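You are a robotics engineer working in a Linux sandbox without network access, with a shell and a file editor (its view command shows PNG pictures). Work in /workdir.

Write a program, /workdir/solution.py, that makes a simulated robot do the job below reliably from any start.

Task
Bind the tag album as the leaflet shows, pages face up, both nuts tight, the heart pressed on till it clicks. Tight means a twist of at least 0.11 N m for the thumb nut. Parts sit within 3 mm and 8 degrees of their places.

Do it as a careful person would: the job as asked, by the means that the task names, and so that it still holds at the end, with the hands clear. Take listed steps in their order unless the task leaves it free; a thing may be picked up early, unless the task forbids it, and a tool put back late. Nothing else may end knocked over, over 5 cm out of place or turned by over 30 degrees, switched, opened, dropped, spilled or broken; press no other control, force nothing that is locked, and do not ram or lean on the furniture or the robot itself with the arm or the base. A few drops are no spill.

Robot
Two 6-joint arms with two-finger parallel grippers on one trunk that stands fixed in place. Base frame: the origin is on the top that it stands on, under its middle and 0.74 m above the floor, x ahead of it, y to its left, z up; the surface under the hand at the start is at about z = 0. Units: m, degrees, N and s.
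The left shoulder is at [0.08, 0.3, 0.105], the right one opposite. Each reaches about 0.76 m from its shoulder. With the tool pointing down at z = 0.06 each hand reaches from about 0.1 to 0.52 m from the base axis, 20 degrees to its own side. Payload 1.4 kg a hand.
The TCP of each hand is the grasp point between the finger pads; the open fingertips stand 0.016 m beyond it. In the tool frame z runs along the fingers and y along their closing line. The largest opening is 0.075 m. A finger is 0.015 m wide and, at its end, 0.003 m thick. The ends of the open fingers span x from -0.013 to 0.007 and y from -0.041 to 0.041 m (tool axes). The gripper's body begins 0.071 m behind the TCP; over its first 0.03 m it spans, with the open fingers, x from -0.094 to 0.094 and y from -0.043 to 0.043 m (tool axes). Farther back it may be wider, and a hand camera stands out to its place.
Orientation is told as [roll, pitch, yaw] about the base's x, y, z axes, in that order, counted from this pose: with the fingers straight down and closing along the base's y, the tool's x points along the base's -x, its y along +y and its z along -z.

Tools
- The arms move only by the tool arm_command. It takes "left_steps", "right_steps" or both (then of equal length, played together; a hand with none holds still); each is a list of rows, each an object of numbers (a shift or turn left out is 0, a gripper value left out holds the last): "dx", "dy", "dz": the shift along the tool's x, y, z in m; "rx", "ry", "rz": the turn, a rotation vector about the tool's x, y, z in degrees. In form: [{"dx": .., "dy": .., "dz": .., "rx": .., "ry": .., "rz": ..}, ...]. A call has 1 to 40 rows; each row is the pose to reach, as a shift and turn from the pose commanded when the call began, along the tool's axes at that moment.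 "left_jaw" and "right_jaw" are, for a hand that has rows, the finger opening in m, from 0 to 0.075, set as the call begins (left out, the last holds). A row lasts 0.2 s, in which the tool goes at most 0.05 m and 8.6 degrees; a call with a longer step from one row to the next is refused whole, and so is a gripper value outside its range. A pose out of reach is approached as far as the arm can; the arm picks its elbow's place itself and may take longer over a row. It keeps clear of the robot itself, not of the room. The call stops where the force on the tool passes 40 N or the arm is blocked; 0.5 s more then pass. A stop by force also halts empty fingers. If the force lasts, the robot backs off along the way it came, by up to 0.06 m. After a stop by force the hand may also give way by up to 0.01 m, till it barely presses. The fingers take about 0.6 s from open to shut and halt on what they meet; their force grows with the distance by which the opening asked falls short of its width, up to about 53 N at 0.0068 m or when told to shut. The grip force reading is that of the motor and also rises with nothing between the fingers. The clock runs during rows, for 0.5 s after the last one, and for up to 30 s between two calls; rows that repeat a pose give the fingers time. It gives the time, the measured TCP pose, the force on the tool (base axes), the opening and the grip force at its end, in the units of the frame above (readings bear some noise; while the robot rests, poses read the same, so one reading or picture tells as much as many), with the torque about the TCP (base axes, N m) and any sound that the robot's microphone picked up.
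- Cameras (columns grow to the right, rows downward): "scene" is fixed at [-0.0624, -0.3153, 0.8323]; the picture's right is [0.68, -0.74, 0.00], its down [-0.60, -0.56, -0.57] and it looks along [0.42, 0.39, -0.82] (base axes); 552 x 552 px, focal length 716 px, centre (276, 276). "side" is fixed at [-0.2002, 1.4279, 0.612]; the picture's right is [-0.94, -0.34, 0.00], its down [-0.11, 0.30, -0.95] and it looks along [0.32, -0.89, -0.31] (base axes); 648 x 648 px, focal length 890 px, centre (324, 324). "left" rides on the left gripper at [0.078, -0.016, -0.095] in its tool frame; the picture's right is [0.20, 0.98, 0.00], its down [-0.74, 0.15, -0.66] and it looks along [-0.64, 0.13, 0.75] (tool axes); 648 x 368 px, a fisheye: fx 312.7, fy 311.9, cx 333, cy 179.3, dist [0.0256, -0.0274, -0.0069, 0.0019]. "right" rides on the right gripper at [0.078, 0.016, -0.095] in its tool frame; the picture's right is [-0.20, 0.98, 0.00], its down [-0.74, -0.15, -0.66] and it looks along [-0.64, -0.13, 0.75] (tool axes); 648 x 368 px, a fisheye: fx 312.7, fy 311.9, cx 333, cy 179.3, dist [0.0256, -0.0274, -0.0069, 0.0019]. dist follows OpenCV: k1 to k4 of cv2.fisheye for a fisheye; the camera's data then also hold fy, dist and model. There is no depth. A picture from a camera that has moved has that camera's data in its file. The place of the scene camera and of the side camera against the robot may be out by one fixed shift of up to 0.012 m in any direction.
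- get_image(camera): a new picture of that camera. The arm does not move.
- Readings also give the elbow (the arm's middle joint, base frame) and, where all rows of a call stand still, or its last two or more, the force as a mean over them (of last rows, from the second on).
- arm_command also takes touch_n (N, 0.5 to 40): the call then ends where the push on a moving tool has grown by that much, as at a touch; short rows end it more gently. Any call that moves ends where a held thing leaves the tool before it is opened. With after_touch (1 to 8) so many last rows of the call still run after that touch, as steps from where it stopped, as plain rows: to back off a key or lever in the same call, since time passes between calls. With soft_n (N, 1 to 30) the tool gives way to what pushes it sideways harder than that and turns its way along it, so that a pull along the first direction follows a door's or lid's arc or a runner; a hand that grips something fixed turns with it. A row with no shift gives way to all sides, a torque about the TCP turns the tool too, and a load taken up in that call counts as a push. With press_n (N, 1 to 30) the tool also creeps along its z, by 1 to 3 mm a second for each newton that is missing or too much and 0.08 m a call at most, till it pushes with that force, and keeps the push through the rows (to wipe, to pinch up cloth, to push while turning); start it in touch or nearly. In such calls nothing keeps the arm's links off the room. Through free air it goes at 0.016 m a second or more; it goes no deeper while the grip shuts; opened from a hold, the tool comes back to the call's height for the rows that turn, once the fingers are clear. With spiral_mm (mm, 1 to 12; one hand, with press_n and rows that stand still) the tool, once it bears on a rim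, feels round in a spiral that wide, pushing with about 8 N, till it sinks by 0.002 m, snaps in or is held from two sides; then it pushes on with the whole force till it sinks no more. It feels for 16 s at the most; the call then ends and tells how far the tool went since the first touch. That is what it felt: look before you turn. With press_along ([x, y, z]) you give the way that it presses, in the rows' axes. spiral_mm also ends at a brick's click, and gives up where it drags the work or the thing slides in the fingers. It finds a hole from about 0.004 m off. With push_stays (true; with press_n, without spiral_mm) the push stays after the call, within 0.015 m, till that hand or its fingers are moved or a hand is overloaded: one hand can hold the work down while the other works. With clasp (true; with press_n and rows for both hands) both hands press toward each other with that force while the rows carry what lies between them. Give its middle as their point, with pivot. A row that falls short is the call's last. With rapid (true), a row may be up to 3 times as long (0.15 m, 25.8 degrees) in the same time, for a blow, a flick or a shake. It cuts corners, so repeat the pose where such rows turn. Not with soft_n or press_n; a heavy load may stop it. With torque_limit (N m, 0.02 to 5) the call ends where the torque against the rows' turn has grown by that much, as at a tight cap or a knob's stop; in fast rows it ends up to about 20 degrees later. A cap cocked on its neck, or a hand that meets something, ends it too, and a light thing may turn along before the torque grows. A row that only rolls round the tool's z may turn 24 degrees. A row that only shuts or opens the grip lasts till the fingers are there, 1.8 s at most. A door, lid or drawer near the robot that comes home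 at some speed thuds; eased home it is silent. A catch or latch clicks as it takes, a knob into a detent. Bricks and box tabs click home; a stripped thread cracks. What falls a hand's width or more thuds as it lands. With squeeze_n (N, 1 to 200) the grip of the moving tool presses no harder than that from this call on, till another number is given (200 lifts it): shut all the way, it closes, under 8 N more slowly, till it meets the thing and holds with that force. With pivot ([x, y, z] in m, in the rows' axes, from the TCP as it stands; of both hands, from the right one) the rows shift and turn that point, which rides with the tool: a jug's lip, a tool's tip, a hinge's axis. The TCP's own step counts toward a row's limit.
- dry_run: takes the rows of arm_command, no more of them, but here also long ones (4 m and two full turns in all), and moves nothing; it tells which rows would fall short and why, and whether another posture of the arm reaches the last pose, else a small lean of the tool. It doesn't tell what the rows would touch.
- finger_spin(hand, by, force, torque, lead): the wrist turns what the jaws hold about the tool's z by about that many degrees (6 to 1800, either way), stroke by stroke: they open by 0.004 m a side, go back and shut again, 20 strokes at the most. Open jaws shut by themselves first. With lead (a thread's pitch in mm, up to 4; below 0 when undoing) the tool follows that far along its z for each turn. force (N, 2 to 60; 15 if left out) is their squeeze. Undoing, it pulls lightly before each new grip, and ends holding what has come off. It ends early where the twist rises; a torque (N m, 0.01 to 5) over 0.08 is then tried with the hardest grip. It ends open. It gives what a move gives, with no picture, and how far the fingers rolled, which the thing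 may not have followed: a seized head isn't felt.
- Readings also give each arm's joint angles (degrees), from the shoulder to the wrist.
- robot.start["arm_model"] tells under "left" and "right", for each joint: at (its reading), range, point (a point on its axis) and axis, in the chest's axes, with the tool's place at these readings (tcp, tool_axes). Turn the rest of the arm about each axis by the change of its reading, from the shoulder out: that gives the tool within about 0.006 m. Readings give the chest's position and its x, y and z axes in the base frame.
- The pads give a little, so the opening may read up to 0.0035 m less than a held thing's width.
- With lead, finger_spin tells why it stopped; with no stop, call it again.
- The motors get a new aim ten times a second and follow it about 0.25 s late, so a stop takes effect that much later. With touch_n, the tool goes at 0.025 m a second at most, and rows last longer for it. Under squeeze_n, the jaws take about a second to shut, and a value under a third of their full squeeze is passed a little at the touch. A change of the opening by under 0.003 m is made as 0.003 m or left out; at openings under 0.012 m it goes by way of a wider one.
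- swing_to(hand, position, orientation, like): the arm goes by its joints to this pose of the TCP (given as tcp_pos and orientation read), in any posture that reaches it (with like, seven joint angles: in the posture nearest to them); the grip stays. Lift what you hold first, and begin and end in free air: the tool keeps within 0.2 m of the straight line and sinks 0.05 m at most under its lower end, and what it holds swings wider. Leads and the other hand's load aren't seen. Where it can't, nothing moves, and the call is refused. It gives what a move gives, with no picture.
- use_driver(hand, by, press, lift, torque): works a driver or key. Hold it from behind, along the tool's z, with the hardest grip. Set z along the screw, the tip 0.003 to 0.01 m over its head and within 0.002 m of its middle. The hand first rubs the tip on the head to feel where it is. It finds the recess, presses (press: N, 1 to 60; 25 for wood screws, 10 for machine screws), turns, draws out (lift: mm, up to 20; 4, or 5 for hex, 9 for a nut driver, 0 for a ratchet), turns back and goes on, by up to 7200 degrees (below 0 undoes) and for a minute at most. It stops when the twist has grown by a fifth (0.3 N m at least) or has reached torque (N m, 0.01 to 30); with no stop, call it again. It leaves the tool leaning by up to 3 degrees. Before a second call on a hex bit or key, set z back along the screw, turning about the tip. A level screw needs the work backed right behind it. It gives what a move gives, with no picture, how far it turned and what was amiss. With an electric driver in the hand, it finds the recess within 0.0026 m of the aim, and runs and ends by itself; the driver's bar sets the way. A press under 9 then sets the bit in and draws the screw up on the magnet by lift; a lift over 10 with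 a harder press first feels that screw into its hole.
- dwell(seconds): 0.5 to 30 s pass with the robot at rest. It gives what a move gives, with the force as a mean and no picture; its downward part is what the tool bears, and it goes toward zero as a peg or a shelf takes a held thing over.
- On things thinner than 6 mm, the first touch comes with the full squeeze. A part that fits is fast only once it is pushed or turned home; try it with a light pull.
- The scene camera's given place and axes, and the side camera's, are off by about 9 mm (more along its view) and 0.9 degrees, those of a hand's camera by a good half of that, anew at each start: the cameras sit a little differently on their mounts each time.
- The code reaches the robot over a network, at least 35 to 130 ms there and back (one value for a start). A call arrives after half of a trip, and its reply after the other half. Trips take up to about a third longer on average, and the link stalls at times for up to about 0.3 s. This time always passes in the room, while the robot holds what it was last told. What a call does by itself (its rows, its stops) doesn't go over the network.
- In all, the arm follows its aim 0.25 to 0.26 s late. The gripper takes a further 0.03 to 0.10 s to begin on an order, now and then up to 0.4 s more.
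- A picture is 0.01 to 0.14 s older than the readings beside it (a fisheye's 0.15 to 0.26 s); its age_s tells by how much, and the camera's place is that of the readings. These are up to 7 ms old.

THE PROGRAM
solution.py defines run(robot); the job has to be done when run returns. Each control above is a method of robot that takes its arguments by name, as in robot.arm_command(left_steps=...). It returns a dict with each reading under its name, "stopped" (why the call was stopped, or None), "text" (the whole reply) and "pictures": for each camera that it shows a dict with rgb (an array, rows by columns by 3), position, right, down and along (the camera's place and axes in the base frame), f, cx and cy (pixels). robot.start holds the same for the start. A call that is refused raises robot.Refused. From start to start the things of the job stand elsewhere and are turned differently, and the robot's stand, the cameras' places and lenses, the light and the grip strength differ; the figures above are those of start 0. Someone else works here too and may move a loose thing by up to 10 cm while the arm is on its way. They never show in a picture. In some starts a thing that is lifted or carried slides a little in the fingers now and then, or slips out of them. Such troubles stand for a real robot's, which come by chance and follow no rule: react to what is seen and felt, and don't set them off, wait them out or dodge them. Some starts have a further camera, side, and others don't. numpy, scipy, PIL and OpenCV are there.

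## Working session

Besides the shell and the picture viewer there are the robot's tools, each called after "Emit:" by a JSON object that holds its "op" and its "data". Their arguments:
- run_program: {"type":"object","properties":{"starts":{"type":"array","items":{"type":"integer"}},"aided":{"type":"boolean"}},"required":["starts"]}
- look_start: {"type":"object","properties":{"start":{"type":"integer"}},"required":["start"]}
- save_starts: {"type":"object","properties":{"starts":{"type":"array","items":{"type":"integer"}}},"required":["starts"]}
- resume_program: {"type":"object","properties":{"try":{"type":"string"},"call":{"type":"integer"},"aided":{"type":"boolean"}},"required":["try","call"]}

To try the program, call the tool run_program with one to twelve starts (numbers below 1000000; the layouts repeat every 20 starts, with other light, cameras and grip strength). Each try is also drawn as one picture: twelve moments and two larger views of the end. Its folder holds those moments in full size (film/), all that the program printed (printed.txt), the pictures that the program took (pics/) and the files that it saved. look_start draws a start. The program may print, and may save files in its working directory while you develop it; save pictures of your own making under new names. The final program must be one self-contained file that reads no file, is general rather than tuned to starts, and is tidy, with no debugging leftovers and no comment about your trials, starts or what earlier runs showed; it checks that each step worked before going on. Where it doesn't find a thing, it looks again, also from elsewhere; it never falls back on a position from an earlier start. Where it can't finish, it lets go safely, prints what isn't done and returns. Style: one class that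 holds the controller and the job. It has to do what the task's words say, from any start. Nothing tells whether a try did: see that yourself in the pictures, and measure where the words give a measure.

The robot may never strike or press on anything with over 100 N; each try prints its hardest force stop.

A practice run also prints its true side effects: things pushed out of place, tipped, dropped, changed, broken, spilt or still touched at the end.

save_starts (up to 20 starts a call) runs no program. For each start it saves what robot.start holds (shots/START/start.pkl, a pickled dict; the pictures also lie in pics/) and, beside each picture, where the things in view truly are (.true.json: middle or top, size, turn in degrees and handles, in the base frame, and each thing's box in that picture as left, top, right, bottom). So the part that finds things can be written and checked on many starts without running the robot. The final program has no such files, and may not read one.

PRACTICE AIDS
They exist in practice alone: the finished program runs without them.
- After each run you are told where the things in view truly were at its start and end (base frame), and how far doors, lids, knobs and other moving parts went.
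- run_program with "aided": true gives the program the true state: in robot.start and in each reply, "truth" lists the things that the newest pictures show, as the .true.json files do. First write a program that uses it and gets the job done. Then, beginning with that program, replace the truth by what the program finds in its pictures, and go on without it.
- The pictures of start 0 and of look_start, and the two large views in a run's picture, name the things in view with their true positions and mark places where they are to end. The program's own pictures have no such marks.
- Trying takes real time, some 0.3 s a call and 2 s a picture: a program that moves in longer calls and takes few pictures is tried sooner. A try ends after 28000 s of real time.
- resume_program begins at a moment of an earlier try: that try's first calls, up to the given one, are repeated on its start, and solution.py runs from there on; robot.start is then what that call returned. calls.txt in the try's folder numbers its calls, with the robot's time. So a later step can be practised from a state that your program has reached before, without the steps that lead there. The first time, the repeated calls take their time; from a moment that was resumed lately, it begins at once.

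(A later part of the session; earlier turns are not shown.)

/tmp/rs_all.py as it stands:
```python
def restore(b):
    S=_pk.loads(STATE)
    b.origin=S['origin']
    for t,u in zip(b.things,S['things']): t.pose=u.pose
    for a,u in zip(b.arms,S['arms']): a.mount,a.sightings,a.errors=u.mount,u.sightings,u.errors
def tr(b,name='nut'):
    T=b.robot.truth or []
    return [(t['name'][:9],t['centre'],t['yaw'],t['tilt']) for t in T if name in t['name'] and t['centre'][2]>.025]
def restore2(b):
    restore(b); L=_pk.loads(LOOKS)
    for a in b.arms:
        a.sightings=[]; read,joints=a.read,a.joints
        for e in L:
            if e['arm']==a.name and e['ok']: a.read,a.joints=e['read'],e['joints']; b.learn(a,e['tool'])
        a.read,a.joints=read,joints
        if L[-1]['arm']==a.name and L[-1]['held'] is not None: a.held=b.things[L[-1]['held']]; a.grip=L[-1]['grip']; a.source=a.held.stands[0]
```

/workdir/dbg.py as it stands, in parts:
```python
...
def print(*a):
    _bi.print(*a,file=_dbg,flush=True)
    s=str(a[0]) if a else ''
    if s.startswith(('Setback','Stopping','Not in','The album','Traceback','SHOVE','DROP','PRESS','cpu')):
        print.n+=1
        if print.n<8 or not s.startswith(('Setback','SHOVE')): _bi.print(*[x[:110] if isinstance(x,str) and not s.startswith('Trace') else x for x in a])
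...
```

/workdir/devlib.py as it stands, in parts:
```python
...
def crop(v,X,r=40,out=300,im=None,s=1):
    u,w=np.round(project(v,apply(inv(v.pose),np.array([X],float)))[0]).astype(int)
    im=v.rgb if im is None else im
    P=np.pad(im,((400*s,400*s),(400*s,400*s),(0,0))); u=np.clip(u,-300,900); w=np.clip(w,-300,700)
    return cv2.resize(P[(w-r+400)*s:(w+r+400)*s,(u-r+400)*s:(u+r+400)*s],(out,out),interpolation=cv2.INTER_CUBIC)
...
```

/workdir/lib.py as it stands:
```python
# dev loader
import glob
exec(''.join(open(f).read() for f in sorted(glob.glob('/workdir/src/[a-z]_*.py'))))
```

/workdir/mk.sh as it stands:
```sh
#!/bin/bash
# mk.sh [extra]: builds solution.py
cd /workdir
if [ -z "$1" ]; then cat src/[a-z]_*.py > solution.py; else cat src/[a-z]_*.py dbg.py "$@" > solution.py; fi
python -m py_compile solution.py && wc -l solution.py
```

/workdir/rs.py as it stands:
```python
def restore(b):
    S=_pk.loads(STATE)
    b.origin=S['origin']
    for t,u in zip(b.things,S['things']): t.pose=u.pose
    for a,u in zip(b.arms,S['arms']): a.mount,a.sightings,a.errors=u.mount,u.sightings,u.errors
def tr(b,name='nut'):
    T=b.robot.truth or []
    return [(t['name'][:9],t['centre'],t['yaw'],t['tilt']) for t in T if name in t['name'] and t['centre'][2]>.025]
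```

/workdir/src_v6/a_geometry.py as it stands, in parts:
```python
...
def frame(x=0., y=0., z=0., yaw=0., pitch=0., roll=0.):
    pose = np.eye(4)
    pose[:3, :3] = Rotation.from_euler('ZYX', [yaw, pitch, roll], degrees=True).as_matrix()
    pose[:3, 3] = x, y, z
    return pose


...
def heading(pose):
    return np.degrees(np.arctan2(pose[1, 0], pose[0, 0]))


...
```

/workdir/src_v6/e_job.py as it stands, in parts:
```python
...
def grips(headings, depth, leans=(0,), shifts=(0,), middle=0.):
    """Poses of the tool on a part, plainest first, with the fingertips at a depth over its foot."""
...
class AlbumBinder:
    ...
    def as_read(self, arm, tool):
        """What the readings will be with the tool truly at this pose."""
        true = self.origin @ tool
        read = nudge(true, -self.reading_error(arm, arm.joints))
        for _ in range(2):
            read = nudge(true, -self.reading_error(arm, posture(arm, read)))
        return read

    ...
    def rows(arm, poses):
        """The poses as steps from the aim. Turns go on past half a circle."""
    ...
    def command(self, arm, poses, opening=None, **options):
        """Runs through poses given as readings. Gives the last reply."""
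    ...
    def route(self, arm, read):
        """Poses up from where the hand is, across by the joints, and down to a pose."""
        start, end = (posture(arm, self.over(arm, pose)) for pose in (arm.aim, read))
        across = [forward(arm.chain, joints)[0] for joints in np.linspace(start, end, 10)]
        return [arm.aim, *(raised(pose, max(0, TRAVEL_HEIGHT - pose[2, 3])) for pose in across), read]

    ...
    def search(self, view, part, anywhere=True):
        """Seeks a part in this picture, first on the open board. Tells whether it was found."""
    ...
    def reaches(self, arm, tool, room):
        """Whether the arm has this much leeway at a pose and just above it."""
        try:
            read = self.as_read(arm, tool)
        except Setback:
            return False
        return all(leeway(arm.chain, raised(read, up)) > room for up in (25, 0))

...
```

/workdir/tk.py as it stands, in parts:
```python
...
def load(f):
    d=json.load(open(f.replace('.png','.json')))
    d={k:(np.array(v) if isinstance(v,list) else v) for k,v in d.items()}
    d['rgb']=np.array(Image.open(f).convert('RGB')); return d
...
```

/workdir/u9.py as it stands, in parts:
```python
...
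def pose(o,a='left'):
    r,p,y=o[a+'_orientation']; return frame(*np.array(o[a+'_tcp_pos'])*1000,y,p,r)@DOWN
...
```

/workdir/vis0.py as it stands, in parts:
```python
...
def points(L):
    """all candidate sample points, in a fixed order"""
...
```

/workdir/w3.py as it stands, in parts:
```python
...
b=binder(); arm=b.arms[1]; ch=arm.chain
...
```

```bash
cd /workdir; cat dbg.py | head -120; cat w4.py; grep -n "TAKE" runs/040_start25/debug.txt runs/040_start29/debug.txt runs/041_start25/debug.txt runs/044_start24/debug.txt runs/048_start44/debug.txt 2>/dev/null | grep -i "page" | cut -c1-220
```

```text
# ======== development only
import pickle as _pk, time as _tm, traceback as _tb
np.set_printoptions(precision=2,suppress=True,linewidth=200)
def overlay(rgb,view,things,s=2):
    im=cv2.resize(rgb,None,fx=s,fy=s,interpolation=cv2.INTER_CUBIC)
    d=draw(view,things,things); P=d.edges[:,:3]; seen=inv(view.pose); px=project(view,apply(seen,P)); n,l=normals(view,apply(seen,P),d.edges[:,3:6]@seen[:3,:3].T)
    a,b=pick(d.faces,px-1.6*n,1),pick(d.faces,px+1.6*n,1); ok=((a==d.edges[:,6])!=(b==d.edges[:,6]))&(a!=1)&(b!=1)
    for u,v in (px[ok]+.5)*s-.5: cv2.circle(im,(int(u*16),int(v*16)),12,(0,255,0),-1,cv2.LINE_AA,4)
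    return im
LOG=[]
import builtins as _bi
_dbg=open('debug.txt','w')
def print(*a):
    _bi.print(*a,file=_dbg,flush=True)
    s=str(a[0]) if a else ''
    if s.startswith(('Setback','Stopping','Not in','The album','Traceback','SHOVE','DROP','PRESS','cpu')):
        print.n+=1
        if print.n<8 or not s.startswith(('Setback','SHOVE')): _bi.print(*[x[:110] if isinstance(x,str) and not s.startswith('Trace') else x for x in a])
print.n=0
CALLS=[]
class Spy:
    def __init__(s,r): s.r=r; s.start=r.start; s.Refused=r.Refused; s.n=0; s.pic=None; s.truth=None; s.k=-1; s.t=0
    def __getattr__(s,k):
        f=getattr(s.r,k)
        def g(**kw):
            s.n+=1; o=f(**kw); s.t=o.get('t',s.t); s.last=o; CALLS.append((s.n,k,kw,{a:b for a,b in o.items() if a not in('pictures',)}))
            if k=='get_image': s.k+=1; s.truth=o.get('truth'); s.pic=list(o['pictures'].values())[0]
            elif k!='dry_run' and (o.get('stopped') or k!='arm_command' or 'sound' in o['text'].lower() or 'heard' in o['text'].lower()):
                print('   [%d %s]'%(s.n,k),o.get('stopped'),'|',' / '.join(l for l in o['text'].split('\n') if not l.startswith(('left_','right_','chest','t:')))[:400])
            return o
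        return g
_Setback=Setback
class Setback(_Setback):
    def __init__(s,m): super().__init__(m+' [%d]'%len(CALLS))
class Dev(AlbumBinder):
    def look(self,arm,unsure=None):
        pred=self.tool(arm); ok=False
        try:
            v=super().look(arm,unsure); ok=True; return v
        finally:
            now=self.tool(arm); e=gap(pred,now)
            LOG.append(dict(n=self.robot.n,k=self.robot.k,arm=arm.name,ok=ok,tool=now,pred=pred,mount=arm.mount,read=arm.read,joints=arm.joints,opening=arm.opening,origin=self.origin,
                poses=[t.pose for t in self.things],held=None if not arm.held else [t is arm.held for t in self.things].index(True),grip=arm.grip))
            if VERBOSE: print('  look',self.robot.n,arm.name,ok,'tcp',now[:3,3],'err',e[:3],np.degrees(e[3:]))
    def refit(self,view,part,spread,reaches=(10,6,3,2,2),*a,**k):
        if not VERBOSE:
            r=super().refit(view,part,spread,reaches,*a,**k)
            if r and LOG and LOG[-1]['k']==self.robot.k: LOG[-1]['poses']=[t.pose for t in self.things]
            return r
        shift,(agree,),(visible,)=fit(view,self.known(),[part],part.pose,spread,reaches); share=agree/max(visible,1e-9); before=part.pose
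        r=super().refit(view,part,spread,reaches,*a,**k)
        if VERBOSE and (r or len(reaches)!=5): print('    refit %s share %.2f vis %.0f'%(getattr(part,'name','posts'),share,visible),(shift@before)[:3,3],Rotation.from_matrix((shift@before)[:3,:3]).as_euler('ZYX',degrees=True),self.versus(part) if r else '')
        if LOG and LOG[-1]['k']==self.robot.k: LOG[-1]['poses']=[t.pose for t in self.things]
        return r
    def take(self,part,way,*a):
        if way is None: return super().take(part,way,*a)
        arm,grip=way.arm,way.grip; eu=lambda g:Rotation.from_matrix((g@DOWN)[:3,:3]).as_euler('ZYX',degrees=True).round()
        print('TAKE',self.robot.n,part.name,arm.name,way.opening,grip[:3,3].round(1),eu(grip),a)
        super().take(part,way,*a)
        d=untwist(inv(grip)@arm.grip)
        if norm(d[:3])>2 or norm(d[3:])>.05: print('  held: opening %.1f grip'%arm.opening,arm.grip[:3,3].round(1),eu(arm.grip))
    def stroke(self,arm,nut,seat,headings,*a):
        z=nut.pose[2,3]; r=super().stroke(arm,nut,seat,headings,*a)
        if r: print('  stroke',self.robot.n,arm.name,len(headings),'z %.1f free %.2f'%(z,np.median(arm.free_twists)),np.array(r))
        return r
    def press(self,part,*a):
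        print('PRESS',self.robot.n,part.name,misfit(part,a[0])); super().press(part,*a); print('  after',misfit(part,a[0]))
    def lay_by(self,arm,stand):
        print('LAYBY',self.robot.n,arm.held.name,stand[:3,3],heading(stand)); super().lay_by(arm,stand)
    def persist(self,step,part,*d):
        print('== %s call %d t %.0f'%(part.name,self.robot.n,self.robot.t)); super().persist(step,part,*d)
    def search(self,view,part,*a):
        r=super().search(view,part,*a); print('  search',self.robot.n,part.name,(part.pose[:3,3],round(heading(part.pose)),round(tilt(plan_of(part))),'rest',[r is rest_of(part) for r in part.rests].index(True)) if r else None)
        if LOG: LOG[-1]['poses']=[t.pose for t in self.things]
        return r
    def shove(self,part):
        print('SHOVE',self.robot.n,part.name); super().shove(part); print('  after',self.robot.n)
    def thread(self,arm,goal):
        n=self.robot.n; super().thread(arm,goal); d=(self.robot.n-n+2)//4
        if d>1: print('  dips',d)
    def versus(self,part):
        T=self.robot.truth
        if not T or not hasattr(part,'name'): return ''
        B=[t for t in self.robot.start['truth'] if 'board' in t['name']]
        if not B: return ''
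        mid={'spine strip':2,'front cover':4.5,'thumb nut':6,'heart':2}.get(part.name,3.25)
        c=apply(part.pose,[0,0,mid])+np.r_[np.array(B[0]['centre'][:2])*1000,11]
        d=min((c-np.array(t['centre'])*1000 for t in T),key=norm)
        return 'vs %s'%d if norm(d)<8 else ''
VERBOSE=True
def run(robot):
    b=Dev(Spy(robot))
    try: main(b)
    except Exception: print(_tb.format_exc())
    finally: _pk.dump(LOG,open('log.pkl','wb')); _pk.dump(CALLS,open('calls.pkl','wb')); _pk.dump({k:v for k,v in b.__dict__.items() if k!='robot'},open('state.pkl','wb')); print('cpu',_tm.process_time(),'t',b.robot.t)
# planning check over layouts with an earlier run's arms
from devlib import *
import sys,time
eu=lambda g:Rotation.from_matrix((g@DOWN)[:3,:3]).as_euler('ZYX',degrees=True).round()
def fresh(run):
    b=binder(); S=pickle.load(open(f'runs/{run}/state.pkl','rb')); b.arms=S['arms']; b.origin=S['origin']
    b.keeps_clear=lambda *a:True
    return b
def show(w): return None if w is None else '%s %s lean %.0f y %.0f'%(w.arm.name[0],w.opening,eu(w.grip)[1],w.grip[1,3])
for run in sys.argv[1:]:
    b=fresh(run); print(run,b.origin[:2,3].round(),round(heading(b.origin)))
    for n,(s,p) in enumerate(zip(b.strips,b.sheets)):
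        level=3+7*n
        for part,ends in ((s,[NEST@frame(19,0,level,y) for y in (0,180)]),(p,[NEST@frame(z=level+4)])):
            t=time.time(); w=b.way(part,part.pose,ends,part.grips,b.arms); txt=show(w)
            if w is None:
                for st in b.free_stands(part):
                    w2=b.way(part,st,ends,part.grips,b.arms)
                    if w2:
                        d=b.way(part,part.pose,[st],part.spare,b.arms)
                        if d: txt='via %s %.0f: %s then %s'%(st[:2,3],heading(st),show(d),show(w2)); break
            print('  ',part.name,txt,'%.1fs'%(time.time()-t)); part.pose=ends[0]
runs/041_start25/debug.txt:8:TAKE 38 green page left 72 [  0. -20.  15.] [-90.   0.   0.] ()
runs/041_start25/debug.txt:12:TAKE 132 blue page left 72 [ 0.  38.  17.6] [90.  0.  0.] ()
runs/041_start25/debug.txt:17:TAKE 181 blue page left 72 [ 0.  35.1 15.8] [ 90. -12.   0.] ()
runs/041_start25/debug.txt:19:TAKE 195 blue page left 72 [ -0. -20.  15.] [-90.   0.   0.] ()
runs/041_start25/debug.txt:25:TAKE 254 pink page left 72 [  0. -20.  15.] [-90.   0.   0.] ()
runs/044_start24/debug.txt:10:TAKE 51 green page left 72 [  0. -20.  15.] [-90.   0.   0.] ()
runs/044_start24/debug.txt:15:TAKE 160 blue page left 72 [  0.  -43.7  14.5] [-90.  24.   0.] ()
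runs/044_start24/debug.txt:17:TAKE 178 blue page left 72 [  0.  -40.9  14.9] [-90.  12.   0.] ()
runs/044_start24/debug.txt:21:TAKE 230 pink page left 72 [  0. -20.  15.] [-90.   0.   0.] ()
runs/048_start44/debug.txt:9:TAKE 41 green page left 72 [  0. -20.  15.] [-90.   0.   0.] ()
runs/048_start44/debug.txt:14:TAKE 135 blue page left 72 [  0.  -43.7  14.5] [-90.  24.   0.] ()
runs/048_start44/debug.txt:16:TAKE 152 blue page left 72 [  0.  -40.9  14.9] [-90.  12.   0.] ()
runs/048_start44/debug.txt:21:TAKE 202 pink page left 72 [  0. -20.  15.] [-90.   0.   0.] ()
```

```bash
cd /workdir; grep -n -i "blue\|setback\|shove" runs/048_start45/debug.txt | head -30 | cut -c1-220; grep -n "TAKE" runs/048_start45/debug.txt | cut -c1-200 | head; echo; grep -n -i "blue\|setback\|shove" runs/048_start49/debug.txt | head -12 | cut -c1-220
```

```text
12:== blue page call 106 t 273
13:SHOVE 292 blue page
15:Setback: the blue page is out of reach [308].
16:  search 311 blue page (array([-98.92, 227.13,   8.  ]), 6, 0, 'rest', 0)
17:SHOVE 432 blue page
19:Setback: the blue page is out of reach [439].
20:  search 441 blue page (array([-98.67, 227.39,   8.  ]), 6, 0, 'rest', 0)
21:SHOVE 562 blue page
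23:Setback: the blue page is out of reach [569].
24:  search 571 blue page (array([-99.1 , 227.12,   8.  ]), 6, 0, 'rest', 0)
25:SHOVE 692 blue page
27:Setback: the blue page is out of reach [699].
28:  search 701 blue page (array([-99.21, 227.31,   8.  ]), 6, 0, 'rest', 0)
29:SHOVE 822 blue page
31:Setback: the blue page is out of reach [829].
32:  search 831 blue page (array([-98.71, 227.39,   8.  ]), 6, 0, 'rest', 0)
33:SHOVE 952 blue page
35:Setback: the blue page is out of reach [959].
36:  search 961 blue page (array([-98.96, 227.24,   8.  ]), 6, 0, 'rest', 0)
37:SHOVE 1082 blue page
39:Setback: the blue page is out of reach [1089].
40:  search 1091 blue page (array([-99.17, 227.27,   8.  ]), 6, 0, 'rest', 0)
41:SHOVE 1212 blue page
43:Setback: the blue page is out of reach [1219].
44:  search 1221 blue page (array([-98.67, 227.39,   8.  ]), 6, 0, 'rest', 0)
45:SHOVE 1342 blue page
47:Setback: the blue page is out of reach [1349].
48:  search 1351 blue page (array([-99.02, 227.22,   8.  ]), 6, 0, 'rest', 0)
49:SHOVE 1472 blue page
51:Setback: the blue page is out of reach [1479].
6:TAKE 15 spine strip left 32 [ 0.   0.  14.5] [90.  0.  0.] ()
9:TAKE 50 green page left 72 [  0. -20.  15.] [-90.   0.   0.] ()
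11:TAKE 78 spine strip left 32 [ 0.   0.  14.5] [90.  0.  0.] ()

12:== blue page call 95 t 244
13:SHOVE 274 blue page
15:Setback: the blue page is out of reach [290].
16:  search 293 blue page (array([-99.34, 227.43,   8.  ]), 5, 0, 'rest', 0)
17:SHOVE 412 blue page
19:Setback: the blue page is out of reach [418].
20:  search 420 blue page (array([-99.06, 227.34,   8.  ]), 5, 0, 'rest', 0)
21:SHOVE 539 blue page
23:Setback: the blue page is out of reach [545].
24:  search 547 blue page (array([-99.48, 227.41,   8.  ]), 5, 0, 'rest', 0)
25:SHOVE 666 blue page
27:Setback: the blue page is out of reach [672].
```

```bash
cd /workdir; sed -n 1,22p runs/041_start25/debug.txt | cut -c1-200; echo; sed -n 1,22p runs/048_start44/debug.txt | cut -c1-200; python - <<'E'
import pickle,numpy as np,collections,re
np.set_printoptions(precision=1,suppress=True)
C=pickle.load(open('runs/048_start45/calls.pkl','rb'))
cnt=collections.Counter()
for n,k,kw,o in C[105:292]:
    if k=='dry_run':
        t=o['text']; cnt[(list(kw)[0],re.sub(r'[-\d.]+','#',t)[:260])]+=1
for k,v in cnt.most_common(8): print(v,k)
for n,k,kw,o in C[105:112]:
    if k=='dry_run': print(n,len(list(kw.values())[0]),o['text'][:700])
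E
```

```text
  search 5 thumb nut (array([133.17,  93.82,   0.  ]), 0, 0)
  search 5 thumb nut None
  search 5 heart (array([  28.8 , -133.43,    4.63]), 140, 7)
  search 7 thumb nut (array([117.32, -96.45,   0.  ]), 0, 0)
== spine strip call 12 t 44
TAKE 15 spine strip left 32 [ 0.   0.  14.5] [90.  0.  0.] ()
== green page call 36 t 108
TAKE 38 green page left 72 [  0. -20.  15.] [-90.   0.   0.] ()
== spine strip call 58 t 159
TAKE 60 spine strip left 32 [ 0.   0.  14.5] [90.  0.  0.] ()
== blue page call 80 t 211
TAKE 132 blue page left 72 [ 0.  38.  17.6] [90.  0.  0.] ()
   [139 arm_command] stopped in row 4 (left hand): the held thing left the tool; the commanded pose is now the measured one | left joints allow a turn about the tool's z of: [50.0, -60.0] / stopped in
Setback: the left arm was stopped: stopped in row 4 (left hand): the held thing left the tool; the commanded pose is now the measured one [139].
  search 142 blue page (array([-95.33, 199.35,   8.  ]), -1, 0)
  search 144 blue page (array([-95.  , 199.33,   8.  ]), -1, 0)
TAKE 181 blue page left 72 [ 0.  35.1 15.8] [ 90. -12.   0.] ()
LAYBY 188 blue page [  5. 200.   8.] 0.0
TAKE 195 blue page left 72 [ -0. -20.  15.] [-90.   0.   0.] ()
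  dips 3
== spine strip call 226 t 382
TAKE 228 spine strip left 32 [ 0.   0.  14.5] [90.  0.  0.] ()

  search 5 thumb nut (array([ 39.21, -19.72,   0.  ]), 0, 0, 'rest', 0)
  search 5 thumb nut (array([64.59, 27.37,  0.  ]), 0, 0, 'rest', 0)
  search 5 heart None
  search 7 heart (array([137.03, -77.32,   5.3 ]), 91, 0, 'rest', 0)
== spine strip call 12 t 45
TAKE 15 spine strip left 32 [ 0.   0.  14.5] [-90.   0.   0.] ()
  dips 2
== green page call 39 t 114
TAKE 41 green page left 72 [  0. -20.  15.] [-90.   0.   0.] ()
== spine strip call 63 t 167
TAKE 65 spine strip left 32 [ 0.   0.  14.5] [-90.   0.   0.] ()
  dips 2
== blue page call 89 t 229
TAKE 135 blue page left 72 [  0.  -43.7  14.5] [-90.  24.   0.] ()
LAYBY 142 blue page [-95. 200.   8.] 89.99999999999999
TAKE 152 blue page left 72 [  0.  -40.9  14.9] [-90.  12.   0.] ()
== spine strip call 174 t 324
TAKE 176 spine strip left 32 [ 0.   0.  14.5] [-90.   0.   0.] ()
  dips 2
== pink page call 200 t 385
TAKE 202 pink page left 72 [  0. -20.  15.] [-90.   0.   0.] ()
  dips 6
53 ('left_steps', "left hand would fall short: row #, #, #, # (row #: the arm would meet the robot's body; short by # m and # degrees; no clear posture reaches the last pose from here; it does with the tool turned by [#, #, #] degrees about the base axes)")
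52 ('left_steps', "left hand would fall short: row #, #, # (row #: the arm would meet the robot's body; short by # m and # degrees; another posture of the arm reaches the last pose)")
27 ('left_steps', "left hand would fall short: row #, # (row #: the arm would meet the robot's body; short by # m and # degrees; another posture of the arm reaches the last pose)")
19 ('left_steps', "left hand would fall short: row #, #, # (row #: the arm would meet the robot's body; short by # m and # degrees; no clear posture reaches the last pose from here; it does with the tool turned by [#, #, #] degrees about the base axes)")
12 ('left_steps', 'every row is in reach')
7 ('left_steps', "left hand would fall short: row #, #, #, #, # (row #: the arm would meet the robot's body; short by # m and # degrees; no clear posture reaches the last pose from here)")
6 ('left_steps', "left hand would fall short: row #, #, #, #, # (row #: the arm would meet the robot's body; short by # m and # degrees; no clear posture reaches the last pose from here; it does with the tool turned by [#, #, #] degrees about the base axes)")
6 ('left_steps', "left hand would fall short: row #, # (row #: the arm would meet the robot's body; short by # m and # degrees; no clear posture reaches the last pose from here; it does with the tool turned by [#, #, #] degrees about the base axes)")
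107 17 left hand would fall short: row 12, 14, 15, 17 (row 12: the arm would meet the robot's body; short by 0.005 m and 0.0 degrees; no clear posture reaches the last pose from here; it does with the tool turned by [-2.0, 30.0, -1.0] degrees about the base axes)
108 17 left hand would fall short: row 12, 14, 15, 17 (row 12: the arm would meet the robot's body; short by 0.005 m and 0.0 degrees; no clear posture reaches the last pose from here; it does with the tool turned by [-3.0, 29.0, 5.0] degrees about the base axes)
109 17 left hand would fall short: row 12, 14, 15, 17 (row 12: the arm would meet the robot's body; short by 0.005 m and 0.0 degrees; no clear posture reaches the last pose from here; it does with the tool turned by [-2.0, 30.0, -1.0] degrees about the base axes)
110 17 left hand would fall short: row 12, 14, 15, 17 (row 12: the arm would meet the robot's body; short by 0.004 m and 0.0 degrees; no clear posture reaches the last pose from here; it does with the tool turned by [-3.0, 30.0, 4.0] degrees about the base axes)
111 17 left hand would fall short: row 12, 14, 15, 17 (row 12: the arm would meet the robot's body; short by 0.004 m and 0.0 degrees; no clear posture reaches the last pose from here; it does with the tool turned by [-3.0, 29.0, 5.0] degrees about the base axes)
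112 17 left hand would fall short: row 14, 15, 17 (row 14: the arm would meet the robot's body; short by 0.027 m and 0.0 degrees; no clear posture reaches the last pose from here; it does with the tool turned by [-3.0, 28.0, 10.0] degrees about the base axes)
```

```bash
cd /workdir; cat devlib.py; ls runs/048_start45 runs/048_start45/film | head -40
```

```text
from lib import *
import pickle,json,glob
from PIL import Image
from tk import load
np.set_printoptions(precision=2,suppress=True,linewidth=200)
exec(open('/workdir/dbg.py').read().split('LOG=[]')[0])
class FakeRobot:
    def __init__(s): s.start=pickle.load(open('/workdir/shots/0/start.pkl','rb'))
def binder(): return AlbumBinder(FakeRobot())
def entries(run):
    L=pickle.load(open(f'/workdir/runs/{run}/log.pkl','rb')); 
    for i,e in enumerate(L): e.setdefault('k',i+1)
    return L
def picfile(run,e):
    return sorted([f for f in glob.glob(f"/workdir/runs/{run}/pics/*.png") if '/000_' not in f],key=lambda f:int(f.split('/')[-1].split('_')[0]))[e['k']]
def getview(run,e):
    p=load(picfile(run,e)); v=make_view(p); v.rgb=p['rgb']; v.pose=e['tool']@e['mount']; hide_hand(v,e['mount'],e['opening']); return v
def things(e):
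    b=binder()
    for t,p in zip(b.things,e['poses']): t.pose=p
    return b
def crop(v,X,r=40,out=300,im=None,s=1):
    u,w=np.round(project(v,apply(inv(v.pose),np.array([X],float)))[0]).astype(int)
    im=v.rgb if im is None else im
    P=np.pad(im,((400*s,400*s),(400*s,400*s),(0,0))); u=np.clip(u,-300,900); w=np.clip(w,-300,700)
    return cv2.resize(P[(w-r+400)*s:(w+r+400)*s,(u-r+400)*s:(u+r+400)*s],(out,out),interpolation=cv2.INTER_CUBIC)
def sheet(ims,cols,f='/workdir/v/a.png'):
    ims=list(ims); ims+=[np.zeros_like(ims[0])]*(-len(ims)%cols)
    Image.fromarray(np.vstack([np.hstack(ims[i:i+cols]) for i in range(0,len(ims),cols)])).save(f)
runs/048_start45:
calls.pkl
calls.txt
debug.txt
film
film.png
log.pkl
pics
printed.txt
solution.py
state.pkl

runs/048_start45/film:
00_0s.png
01_26s.png
02_79s.png
03_113s.png
04_151s.png
05_192s.png
06_273s.png
07_339s.png
08_416s.png
09_513s.png
10_700s.png
11_796s.png
```

```bash
cd /workdir; grep -n "beside\|BODY\|leaflet" src_v5/e_job.py src_v4/e_job.py | cut -c1-200; grep -n -A12 "^def hand_points" src_v5/e_job.py; python - <<'E'
import json,glob,numpy as np
for s in range(20):
    f=glob.glob(f'/workdir/shots/{s}/**/*scene*.true.json',recursive=True)
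    if not f: continue
    T=json.load(open(f[0])); T=T if isinstance(T,list) else T.get('things',T)
    B=[t for t in T if 'board' in t['name']][0]; c=np.array(B['centre'])*1000
    out=[]
    for t in T:
        n=t['name']
        if any(w in n for w in ('board','strip','page','cover','nut','heart','nest','post','rail','socket')): continue
        p=np.array(t.get('centre',t.get('top')))*1000
        out.append('%s(%d,%d|%s)'%(n[:12],p[0]-c[0],p[1]-c[1],'x'.join('%d'%(v*1000) for v in t['size'])))
    print(s,' '.join(out))
E
```

```text
src_v5/e_job.py:127:    """How far the part's holes or its peg lie beside those of the goal, and how far above them."""
src_v5/e_job.py:534:            leaflet = (points[:, 0] - 160) * 1.4
src_v5/e_job.py:535:            beside = np.where(abs(points[:, 1]) > 305, 95, -11)
src_v5/e_job.py:537:            return np.max([kit, leaflet, beside], 0)
src_v5/e_job.py:701:            beside, above = misfit(arm.held, goal)
src_v5/e_job.py:702:            if beside < within + .06 * attempt and abs(above) < 1.3:
src_v5/e_job.py:757:            beside, above = misfit(arm.held, tip)
src_v5/e_job.py:758:            if beside < 1.6 and above < 2:
src_v5/e_job.py:873:        beside, above = misfit(heart, goal)
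src_v5/e_job.py:874:        if beside > 4 or not self.clicked and (beside > 3 or above > PEG - 1.5):
src_v4/e_job.py:124:    """How far the part's holes or its peg lie beside those of the goal, and how far above them."""
src_v4/e_job.py:519:            leaflet = (points[:, 0] - 160) * 1.4
src_v4/e_job.py:520:            beside = np.where(abs(points[:, 1]) > 305, 95, -11)
src_v4/e_job.py:522:            return np.max([kit, leaflet, beside], 0)
src_v4/e_job.py:681:            beside, above = misfit(arm.held, goal)
src_v4/e_job.py:682:            if beside < within + .06 * attempt and abs(above) < 1.3:
src_v4/e_job.py:737:            beside, above = misfit(arm.held, tip)
src_v4/e_job.py:738:            if beside < 1.6 and above < 2:
src_v4/e_job.py:864:        beside, above = misfit(heart, goal)
src_v4/e_job.py:865:        if not self.clicked or beside > 2.5 or above > 2.5:
22:def hand_points(opening):
23-    """Points on the fingers and on the front of the gripper and its camera, in the tool's frame."""
24-    ridges = fingers(opening) + [0, 0, TIP - FINGER_DEPTHS[0]]
25-    shares = np.linspace(0, 1, 5)[:, None, None, None, None]
26-    rings = ridges + shares * (np.roll(ridges, 1, 1) - ridges)
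27-    skin = rings[..., :-1, :] + shares[..., None] * np.diff(rings, axis=3)
28-    body = list(product(np.linspace(-96, 110, 12), np.linspace(-46, 46, 5), [-70]))
29-    return np.vstack([skin.reshape(-1, 3), body])
30-
31-
32-def grips(headings, depth, leans=(0,), shifts=(0,), middle=0.):
33-    """Poses of the tool on a part, plainest first, with the fingertips at a depth over its foot."""
34-    poses, hand = [], hand_points(0)Traceback (most recent call last):
  File "<stdin>", line 12, in <module>
KeyError: 'size'
```

View /workdir/runs/048_start45/film/07_339s.png

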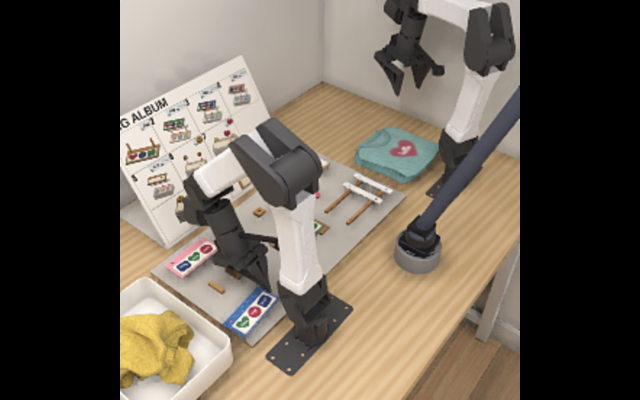

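```bash
cd /workdir; python - <<'E'
import json,glob,numpy as np
for s in range(20):
    seen={}
    for f in glob.glob(f'/workdir/shots/{s}/**/*.true.json',recursive=True):
        T=json.load(open(f)); T=T if isinstance(T,list) else T.get('things',T)
        for t in T: seen[t['name']]=t
    if not seen: continue
    B=[t for t in seen.values() if 'board' in t['name']][0]; c=np.array(B['centre'])*1000
    out=[]
    for t in seen.values():
        n=t['name']
        if any(w in n for w in ('board','strip','page','cover','nut','heart','nest','post','rail','socket')): continue
        p=np.array(t.get('centre',t.get('top')))*1000
        sz=[v for k,v in t.items() if 'size' in k]
        out.append('%s(%d,%d,%d|%s)'%(n[:12],p[0]-c[0],p[1]-c[1],p[2],'x'.join('%d'%(v*1000) for v in sz[0]) if sz else list(t)))
    print(s,' '.join(out)[:260])
E
```

```text
0 folded teal (-34,-399,10|180x199x20) yellow t-shi(-8,413,37|['name', 'centre', 'corners', 'top_z', 'own_corners', 'lies_open', 'neck', 'box']) t-shirt bask(-20,410,33|250x190x65)
1 folded teal (-34,-399,10|180x199x20) album leafle(273,42,133|420x193x265)
2 folded teal (-34,-399,10|180x199x20) album leafle(273,-35,133|420x193x265)
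3 folded teal (-34,-399,10|180x199x20) yellow t-shi(-8,413,37|['name', 'centre', 'corners', 'top_z', 'own_corners', 'lies_open', 'neck', 'box']) t-shirt bask(-20,410,33|250x190x65)
4 folded teal (-34,-399,10|180x199x20) album leafle(277,-8,133|420x193x265)
5 folded teal (-34,-399,10|180x199x20) album leafle(270,0,133|420x193x265)
6 yellow t-shi(-8,413,37|['name', 'centre', 'corners', 'top_z', 'own_corners', 'lies_open', 'neck', 'box']) t-shirt bask(-20,410,33|250x190x65) folded teal (-34,-399,10|180x199x20)
7 folded teal (-34,-399,10|180x199x20) yellow t-shi(-8,413,37|['name', 'centre', 'corners', 'top_z', 'own_corners', 'lies_open', 'neck', 'box']) t-shirt bask(-20,410,33|250x190x65)
8 folded teal (-34,-399,10|180x199x20) yellow t-shi(-8,413,37|['name', 'centre', 'corners', 'top_z', 'own_corners', 'lies_open', 'neck', 'box']) t-shirt bask(-20,410,33|250x190x65)
9 folded teal (-34,-399,10|180x199x20) album leafle(267,-7,133|420x193x265)
10 folded teal (-34,-399,10|180x199x20) yellow t-shi(-8,413,37|['name', 'centre', 'corners', 'top_z', 'own_corners', 'lies_open', 'neck', 'box']) t-shirt bask(-20,410,33|250x190x65)
11 folded teal (-34,-399,10|180x199x20) yellow t-shi(-8,413,37|['name', 'centre', 'corners', 'top_z', 'own_corners', 'lies_open', 'neck', 'box'])
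12 folded teal (-34,-399,10|180x199x20) album leafle(264,-16,133|420x193x265)
13 folded teal (-34,-399,10|180x199x20) yellow t-shi(-8,413,37|['name', 'centre', 'corners', 'top_z', 'own_corners', 'lies_open', 'neck', 'box']) t-shirt bask(-20,410,33|250x190x65)
14 folded teal (-34,-399,10|180x199x20) yellow t-shi(-8,413,37|['name', 'centre', 'corners', 'top_z', 'own_corners', 'lies_open', 'neck', 'box'])
15 yellow t-shi(-8,413,37|['name', 'centre', 'corners', 'top_z', 'own_corners', 'lies_open', 'neck', 'box']) t-shirt bask(-20,410,33|250x190x65) folded teal (-34,-399,10|180x199x20)
16 folded teal (-34,-399,10|180x199x20) yellow t-shi(-8,413,37|['name', 'centre', 'corners', 'top_z', 'own_corners', 'lies_open', 'neck', 'box']) t-shirt bask(-20,410,33|250x190x65)Traceback (most recent call last):
  File "<stdin>", line 8, in <module>
IndexError: list index out of range
```

```bash
cd /workdir; cat st2.sh; cat rs2.py; cat ex16.py; cat /tmp/old.txt | head -40; python - <<'E'
import json,glob
for s in (0,3,6):
    for f in glob.glob(f'/workdir/shots/{s}/**/*.true.json',recursive=True):
        T=json.load(open(f)); T=T if isinstance(T,list) else T.get('things',T)
        for t in T:
            if 'yellow' in t['name']: print(s,t['top_z'])
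E
```

```text
#!/bin/bash
# st2.sh RUN CALL ex.py : debug build with the state at a look of an earlier run inlined
cd /workdir; python - $1 $2 > /tmp/state_inline.py <<'P'
import sys,pickle
run,n=sys.argv[1],int(sys.argv[2])
S=pickle.load(open(f'runs/{run}/state.pkl','rb')); L=[e for e in pickle.load(open(f'runs/{run}/log.pkl','rb')) if e['n']<=n]
e=L[-1]
for t,p in zip(S['things'],e['poses']): t.pose=p
print('STATE=%r'%pickle.dumps(S)); print('LOOKS=%r'%pickle.dumps([{k:x[k] for k in('arm','tool','read','joints','held','grip','ok')} for x in L]))
P
cat rs.py rs2.py > /tmp/rs_all.py; ./mk.sh /tmp/state_inline.py /tmp/rs_all.py $3
def restore2(b):
    restore(b); L=_pk.loads(LOOKS)
    for a in b.arms:
        a.sightings=[]; read,joints=a.read,a.joints
        for e in L:
            if e['arm']==a.name and e['ok']: a.read,a.joints=e['read'],e['joints']; b.learn(a,e['tool'])
        a.read,a.joints=read,joints
        if L[-1]['arm']==a.name and L[-1]['held'] is not None: a.held=b.things[L[-1]['held']]; a.grip=L[-1]['grip']; a.source=a.held.stands[0]
VERBOSE=False
def upset(b,part):
    """practice: tip the part further over"""
    rest=rest_of(part); middle,_,height=apply(rest,part.waist); depth=max(1.5,height-4.5)
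    steep=[grips([yaw],depth,[lean],middle=middle)[0] for yaw,lean in zip((180,0),LEANS)]
    spare=grips((0,180),depth,either_way(13,26),middle=middle)
    tipped=inv(rest)@laid(part.shape,frame(pitch=78)@rest)
    ends=[s@tipped for s in b.free_stands(part)]
    b.lay_by(*b.fetch(part,ends,b.arms,list(inv(rest)@steep),list(inv(rest)@spare)))
    part.setbacks=3; b.seek(part)
def main(b):
    restore2(b); h=b.heart; b.seek(h)
    for k in range(5):
        try:
            b.recover()
            if h.pose is None or h.glimpsed: b.seek(h)
            if rest_of(h) is h.rests[1]: break
            upset(b,h)
        except Setback as e: print('Setback',e)
    print('DROP now righting',b.robot.n); h.pose=None
    b.persist(b.pin,h)
    b.withdraw()
044_start21 [324. 120.] -3
   spine strip l 32 lean 0 y 0
   green page l 72 lean 0 y -20
   spine strip l 32 lean 0 y 14
   blue page l 72 lean 0 y -20
   spine strip l 32 lean -12 y 3
   pink page l 72 lean 0 y -20
   spine strip l 32 lean -24 y 6
   front cover l 72 lean -24 y 6
044_start22 [273. 172.] -3
   spine strip l 32 lean 0 y 0
   green page l 72 lean 0 y -20
   spine strip l 32 lean 0 y 0
   blue page l 72 lean 0 y -20
   spine strip l 32 lean 0 y 0
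   pink page l 72 lean 0 y -20
   spine strip l 32 lean 0 y 0
   front cover l 72 lean -12 y 3
044_start24 [277. 121.] 0
   spine strip l 32 lean 0 y 0
   green page l 72 lean 0 y -20
   spine strip l 32 lean 0 y 0
   blue page l 72 lean 0 y -20
   spine strip l 32 lean 0 y 0
   pink page l 72 lean 0 y -20
   spine strip l 32 lean 12 y 3
   front cover l 72 lean -12 y 23
044_start27 [362.  14.] -3
   spine strip l 32 lean -12 y 3
   green page l 72 lean 0 y -20
   spine strip r 32 lean -12 y 3
   blue page l 72 lean -12 y -35
   spine strip r 32 lean -12 y 3
   pink page l 72 lean -12 y -35
   spine strip r 32 lean -12 y 3
   front cover r 72 lean -12 y 17
044_start35 [317. -27.] 1
   spine strip r 32 lean 0 y 0
   green page l 72 lean -12 y -35
   spine strip r 32 lean 0 y 0
0 0.104
0 0.104
0 0.104
0 0.104
3 0.104
3 0.104
3 0.104
3 0.104
6 0.104
6 0.104
6 0.104
6 0.104
```

```bash
cd /workdir; python - <<'E'
import json,glob,numpy as np
for s in (0,):
    for f in glob.glob(f'/workdir/shots/{s}/**/*.true.json',recursive=True)[:1]:
        T=json.load(open(f)); T=T if isinstance(T,list) else T.get('things',T)
        for t in T:
            if 'yellow' in t['name'] or 'basket' in t['name'] or 'board' in t['name']: print(t)
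from PIL import Image
ims=[Image.open('start0/pics/000_side.png').convert('RGB').crop((100,250,548,560)).resize((896,620))]
ims[0].save('v/a.png')
E
```

```text
{'name': 'yellow t-shirt', 'centre': [0.364, 0.483, 0.037], 'corners': [[0.266, 0.48, 0.008], [0.39, 0.39, 0.007], [0.438, 0.51, 0.07], [0.376, 0.571, 0.014]], 'top_z': 0.104, 'own_corners': [[0.378, 0.434, 0.005], [0.318, 0.452, 0.006], [0.277, 0.481, 0.005], [0.377, 0.518, 0.006]], 'lies_open': 0.18, 'neck': [0.318, 0.465, 0.051], 'box': [101, 417, 232, 496]}
{'name': 't-shirt basket', 'centre': [0.352, 0.48, 0.033], 'size': [0.25, 0.19, 0.065], 'yaw': 0.0, 'tilt': 0, 'foot_top_z': [0.0, 0.065], 'box': [56, 412, 279, 541]}
{'name': 'album kit board', 'centre': [0.372, 0.07, 0.01], 'size': [0.56, 0.3, 0.02], 'yaw': -90.0, 'tilt': 0, 'foot_top_z': [0.0, 0.02], 'box': [139, 323, 364, 465]}
```

View /workdir/v/a.png

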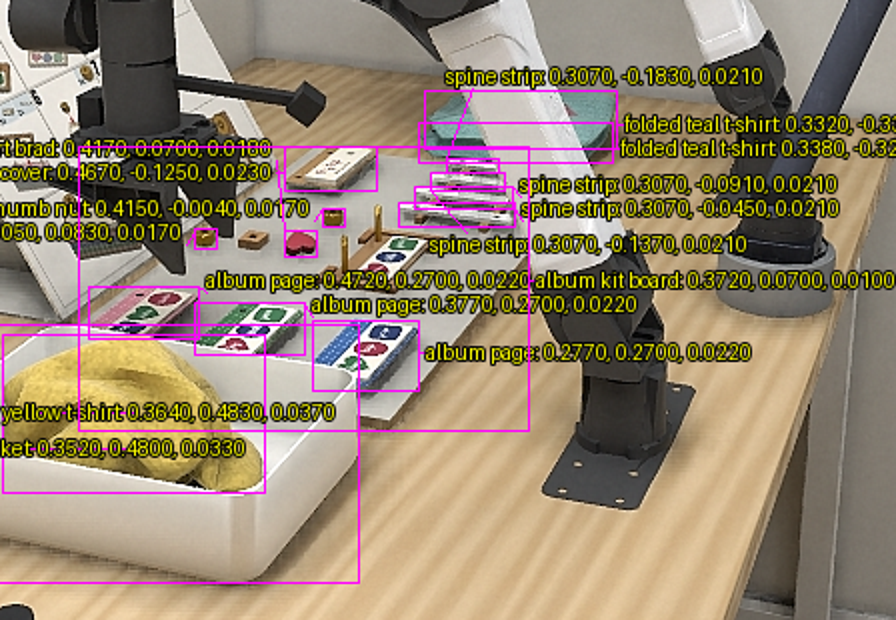

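```bash
cd /workdir; cat rs.py; cat > ex17.py <<'E'
VERBOSE=False
import re
def probe(b,arm,part):
    for yaw in (90,-90):
        _bi.print('heading',yaw,'opening',round(arm.opening),'shifts -48..48 by 16; slack mm toward base (x: no IK)')
        for lean in (-36,-24,-12,0,12,24,36):
            row=[]
            for shift in range(-48,49,16):
                tool=part.pose@grips([yaw],-2,[lean],[shift])[0]
                if not b.reaches(arm,tool,2): row.append('  x '); continue
                read=b.as_read(arm,tool)
                try: poses=b.route(arm,frame(15)@read)[1:]
                except Setback: row.append('  r '); continue
                n=len(poses)
                poses+=[frame(15-2*k)@read for k in range(1,18)]
                t=b.robot.dry_run(**b.rows(arm,poses))['text']
                m=re.search(r'row (\d+)',t)
                row.append('%3d '%(2*(int(m.group(1))-n-1)-15) if m else ' ok ')
            _bi.print('%4d'%lean,''.join(row))
def main(b):
    restore2(b); arm=b.arms[0]; part=b.sheets[1]
    _bi.print(b.origin[:3,3],heading(b.origin),(b.origin@part.pose)[:3,3],arm.chain.points[0])
    try: _bi.print(b.robot.dry_run(**b.rows(arm,[arm.aim]),left_jaw=.07)['text'])
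    except Exception as e: _bi.print('jaw',e)
    probe(b,arm,part)
    b.command(arm,[arm.aim]*4,72)
    probe(b,arm,part)
E
./st2.sh 048_start45 106 ex17.py; sed -n 104,108p runs/048_start45/calls.txt | cut -c1-150
```

```text
def restore(b):
    S=_pk.loads(STATE)
    b.origin=S['origin']
    for t,u in zip(b.things,S['things']): t.pose=u.pose
    for a,u in zip(b.arms,S['arms']): a.mount,a.sightings,a.errors=u.mount,u.sightings,u.errors
def tr(b,name='nut'):
    T=b.robot.truth or []
    return [(t['name'][:9],t['centre'],t['yaw'],t['tilt']) for t in T if name in t['name'] and t['centre'][2]>.025]
1909 solution.py
104 268.9 s arm_command
105 273.2 s arm_command
106 273.3 s get_image
107 274.2 s dry_run
108 274.4 s dry_run
```

Emit:
{"op": "resume_program", "data": {"try": "048_start45", "call": 106}}

```text
start 45: the program ran to its end; ended at 304 s after 162 calls; force stops 0; side effects: none; picture: runs/049_start45/film.png
truly, at the start (base frame, m): spine strip middle [0.207, 0.005, 0.021], turned 0.0 degrees; album page middle [0.277, 0.32, 0.022], turned -90.0 degrees; spine strip middle [0.207, -0.041, 0.021], turned 0.0 degrees; album page middle [0.177, 0.32, 0.022], turned -90.0 degrees; spine strip middle [0.207, -0.087, 0.021], turned 0.0 degrees; album page middle [0.372, 0.32, 0.022], turned -90.0 degrees; spine strip middle [0.207, -0.133, 0.021], turned 0.0 degrees; album front cover middle [0.367, -0.075, 0.023], turned -90.0 degrees; thumb nut middle [0.389, 0.024, 0.017], turned 120.0 degrees; thumb nut middle [0.405, 0.214, 0.017], turned 19.0 degrees; heart brad middle [0.299, -0.012, 0.018], turned 43.0 degrees; folded teal t-shirt middle [0.232, -0.284, 0.03], turned -89.0 degrees; folded teal t-shirt middle [0.238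, -0.279, 0.01], turned -91.0 degrees; album leaflet middle [0.542, 0.12, 0.133], turned -90.0 degrees; album kit board middle [0.272, 0.12, 0.01], turned -90.0 degrees; album back cover middle [0.237, 0.12, 0.029], turned -90.0 degrees
truly, at the end (base frame, m): spine strip middle [0.256, 0.12, 0.015], turned 90.0 degrees; album page middle [0.237, 0.12, 0.021], turned -90.0 degrees; spine strip middle [0.256, 0.12, 0.022], turned 90.0 degrees; album page middle [0.177, 0.32, 0.022], turned -90.0 degrees; spine strip middle [0.207, -0.087, 0.021], turned 0.0 degrees; album page middle [0.372, 0.32, 0.022], turned -90.0 degrees; spine strip middle [0.207, -0.133, 0.021], turned 0.0 degrees; album front cover middle [0.367, -0.075, 0.023], turned -90.0 degrees; thumb nut middle [0.389, 0.024, 0.017], turned 120.0 degrees; thumb nut middle [0.405, 0.214, 0.017], turned 19.0 degrees; heart brad middle [0.299, -0.012, 0.018], turned 43.0 degrees; album back cover middle [0.237, 0.12, 0.029], turned -90.0 degrees; album kit board middle [0.272, 0.12, 0.01], turned -90.0 degrees; folded teal t-shirt middle [0.232, -0.284, 0.03], turned -89.0 degrees; folded teal t-shirt middle [0.238, -0.279, 0.01], turned -91.0 degrees; album leaflet middle [0.542, 0.12, 0.133], turned -90.0 degrees
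[271.29 115.56  11.  ] 4.061686717975057 [162.36 308.33  19.  ] [ 60.  300.1  64.1]
every row is in reach
heading 90 opening 28 shifts -48..48 by 16; slack mm toward base (x: no IK)
 -36   x   x   x   x   5   3   7 
 -24   x   x   7   3   3   7  15 
 -12   5   5   3   3   7  17  ok 
   0   5   3   3   7  ok  ok  ok 
  12   1   3   7  ok  ok  ok  ok 
  24   1   7  ok  ok  ok  ok  ok 
  36   7  ok  ok  ok  ok  ok  ok 
heading -90 opening 28 shifts -48..48 by 16; slack mm toward base (x: no IK)
 -36   x   x   x   x   x   x   x 
 -24   1   1   3   x   x   x   x 
 -12   3   3   3   3   3   5   x 
   0   7   3   3   3   3   3   3 
  12  17   7   3   5   5   5   3 
  24   3   9   9   5   5   5   5 
  36  -3  -3   1   9   7   5   7 
heading 90 opening 72 shifts -48..48 by 16; slack mm toward base (x: no IK)
 -36   x   x   x   x -17 -11  -7 
 -24   x   x -17 -17 -17 -11  -1 
 -12 -17 -17 -17 -17 -11  -3  17 
   0 -17 -17 -17 -13  -3  ok  ok 
  12 -17 -17 -17  -3  15  15  ok 
  24 -17 -17  -3   9   9  13  ok 
  36 -17 -17   1   3   5  11  ok 
heading -90 opening 72 shifts -48..48 by 16; slack mm toward base (x: no IK)
 -36   x   x   x   x   x   x   x 
 -24 -17 -17 -17   x   x   x   x 
 -12 -17 -17 -17 -17 -17 -17   x 
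   0 -17 -17 -17 -17 -17 -17 -17 
  12  -1 -17 -17 -17 -17 -17 -17 
  24   3   1 -17 -17 -17 -17 -17 
  36  -3  -3  -3 -17 -17 -17 -17 
cpu 6.68234771 t 289.7
```

```bash
cd /workdir; python - <<'E'
s=open('ex17.py').read()
s=s.replace("def probe(b,arm,part):","def probe(b,arm,part,**kw):").replace("**b.rows(arm,poses))","**b.rows(arm,poses),**kw)").replace("for yaw in (90,-90):","for yaw in (90,):")
s=s.replace("""    probe(b,arm,part)
    b.command(arm,[arm.aim]*4,72)
    probe(b,arm,part)
""","""    probe(b,arm,part,left_jaw=.072)
    b.command(arm,[arm.aim]*4,65)
    probe(b,arm,part)
""")
open('ex17.py','w').write(s)
E
./st2.sh 048_start45 106 ex17.py
```

```text
1909 solution.py
```

Emit:
{"op": "resume_program", "data": {"try": "048_start45", "call": 106}}

```text
start 45: the program ran to its end; ended at 291 s after 88 calls; force stops 0; side effects: none; picture: runs/050_start45/film.png
truly, at the start (base frame, m): spine strip middle [0.207, 0.005, 0.021], turned 0.0 degrees; album page middle [0.277, 0.32, 0.022], turned -90.0 degrees; spine strip middle [0.207, -0.041, 0.021], turned 0.0 degrees; album page middle [0.177, 0.32, 0.022], turned -90.0 degrees; spine strip middle [0.207, -0.087, 0.021], turned 0.0 degrees; album page middle [0.372, 0.32, 0.022], turned -90.0 degrees; spine strip middle [0.207, -0.133, 0.021], turned 0.0 degrees; album front cover middle [0.367, -0.075, 0.023], turned -90.0 degrees; thumb nut middle [0.389, 0.024, 0.017], turned 120.0 degrees; thumb nut middle [0.405, 0.214, 0.017], turned 19.0 degrees; heart brad middle [0.299, -0.012, 0.018], turned 43.0 degrees; folded teal t-shirt middle [0.232, -0.284, 0.03], turned -89.0 degrees; folded teal t-shirt middle [0.238, -0.279, 0.01], turned -91.0 degrees; album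 leaflet middle [0.542, 0.12, 0.133], turned -90.0 degrees; album kit board middle [0.272, 0.12, 0.01], turned -90.0 degrees; album back cover middle [0.237, 0.12, 0.029], turned -90.0 degrees
truly, at the end (base frame, m): album page middle [0.237, 0.12, 0.021], turned -90.0 degrees; spine strip middle [0.256, 0.12, 0.022], turned 90.0 degrees; album page middle [0.177, 0.32, 0.022], turned -90.0 degrees; spine strip middle [0.207, -0.087, 0.021], turned 0.0 degrees; album page middle [0.372, 0.32, 0.022], turned -90.0 degrees; spine strip middle [0.207, -0.133, 0.021], turned 0.0 degrees; album front cover middle [0.367, -0.075, 0.023], turned -90.0 degrees; thumb nut middle [0.389, 0.024, 0.017], turned 120.0 degrees; thumb nut middle [0.405, 0.214, 0.017], turned 19.0 degrees; heart brad middle [0.299, -0.012, 0.018], turned 43.0 degrees; album back cover middle [0.237, 0.12, 0.029], turned -90.0 degrees; album kit board middle [0.272, 0.12, 0.01], turned -90.0 degrees; folded teal t-shirt middle [0.232, -0.284, 0.03], turned -89.0 degrees; folded teal t-shirt middle [0.238, -0.279, 0.01], turned -91.0 degrees; album leaflet middle [0.542, 0.12, 0.133], turned -90.0 degrees; yellow t-shirt middle [0.264, 0.533, 0.037], its own corners (two of the hem, then the upper outer ends) [[0.278, 0.484, 0.005], [0.218, 0.502, 0.006], [0.177, 0.531, 0.005], [0.277, 0.568, 0.006]], the middle of its top edge [0.218, 0.515, 0.051], 18% lying open
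[271.29 115.56  11.  ] 4.061686717975057 [162.36 308.33  19.  ] [ 60.  300.1  64.1]
every row is in reach
heading 90 opening 28 shifts -48..48 by 16; slack mm toward base (x: no IK)
 -36   x   x   x   x   5   5   7 
 -24   x   x   7   5   5   7  15 
 -12   5   5   3   3   9  ok  ok 
   0   5   3   3   9  ok  ok  ok 
  12   1   3   9  ok  ok  ok  ok 
  24   3   7  ok  ok  ok  ok  ok 
  36   9  ok  ok  ok  ok  ok  ok 
heading 90 opening 66 shifts -48..48 by 16; slack mm toward base (x: no IK)
 -36   x   x   x   x -11  -9  -3 
 -24   x   x -11 -11 -11  -7   3 
 -12 -13 -13 -13 -11  -9   1  ok 
   0 -17 -13 -13  -9   1  ok  ok 
  12 -17 -13  -9   1  17  ok  ok 
  24 -17  -9   1  13  13  15  ok 
  36 -17   1   5   7   9  15  ok 
cpu 3.695575525 t 283.2
```

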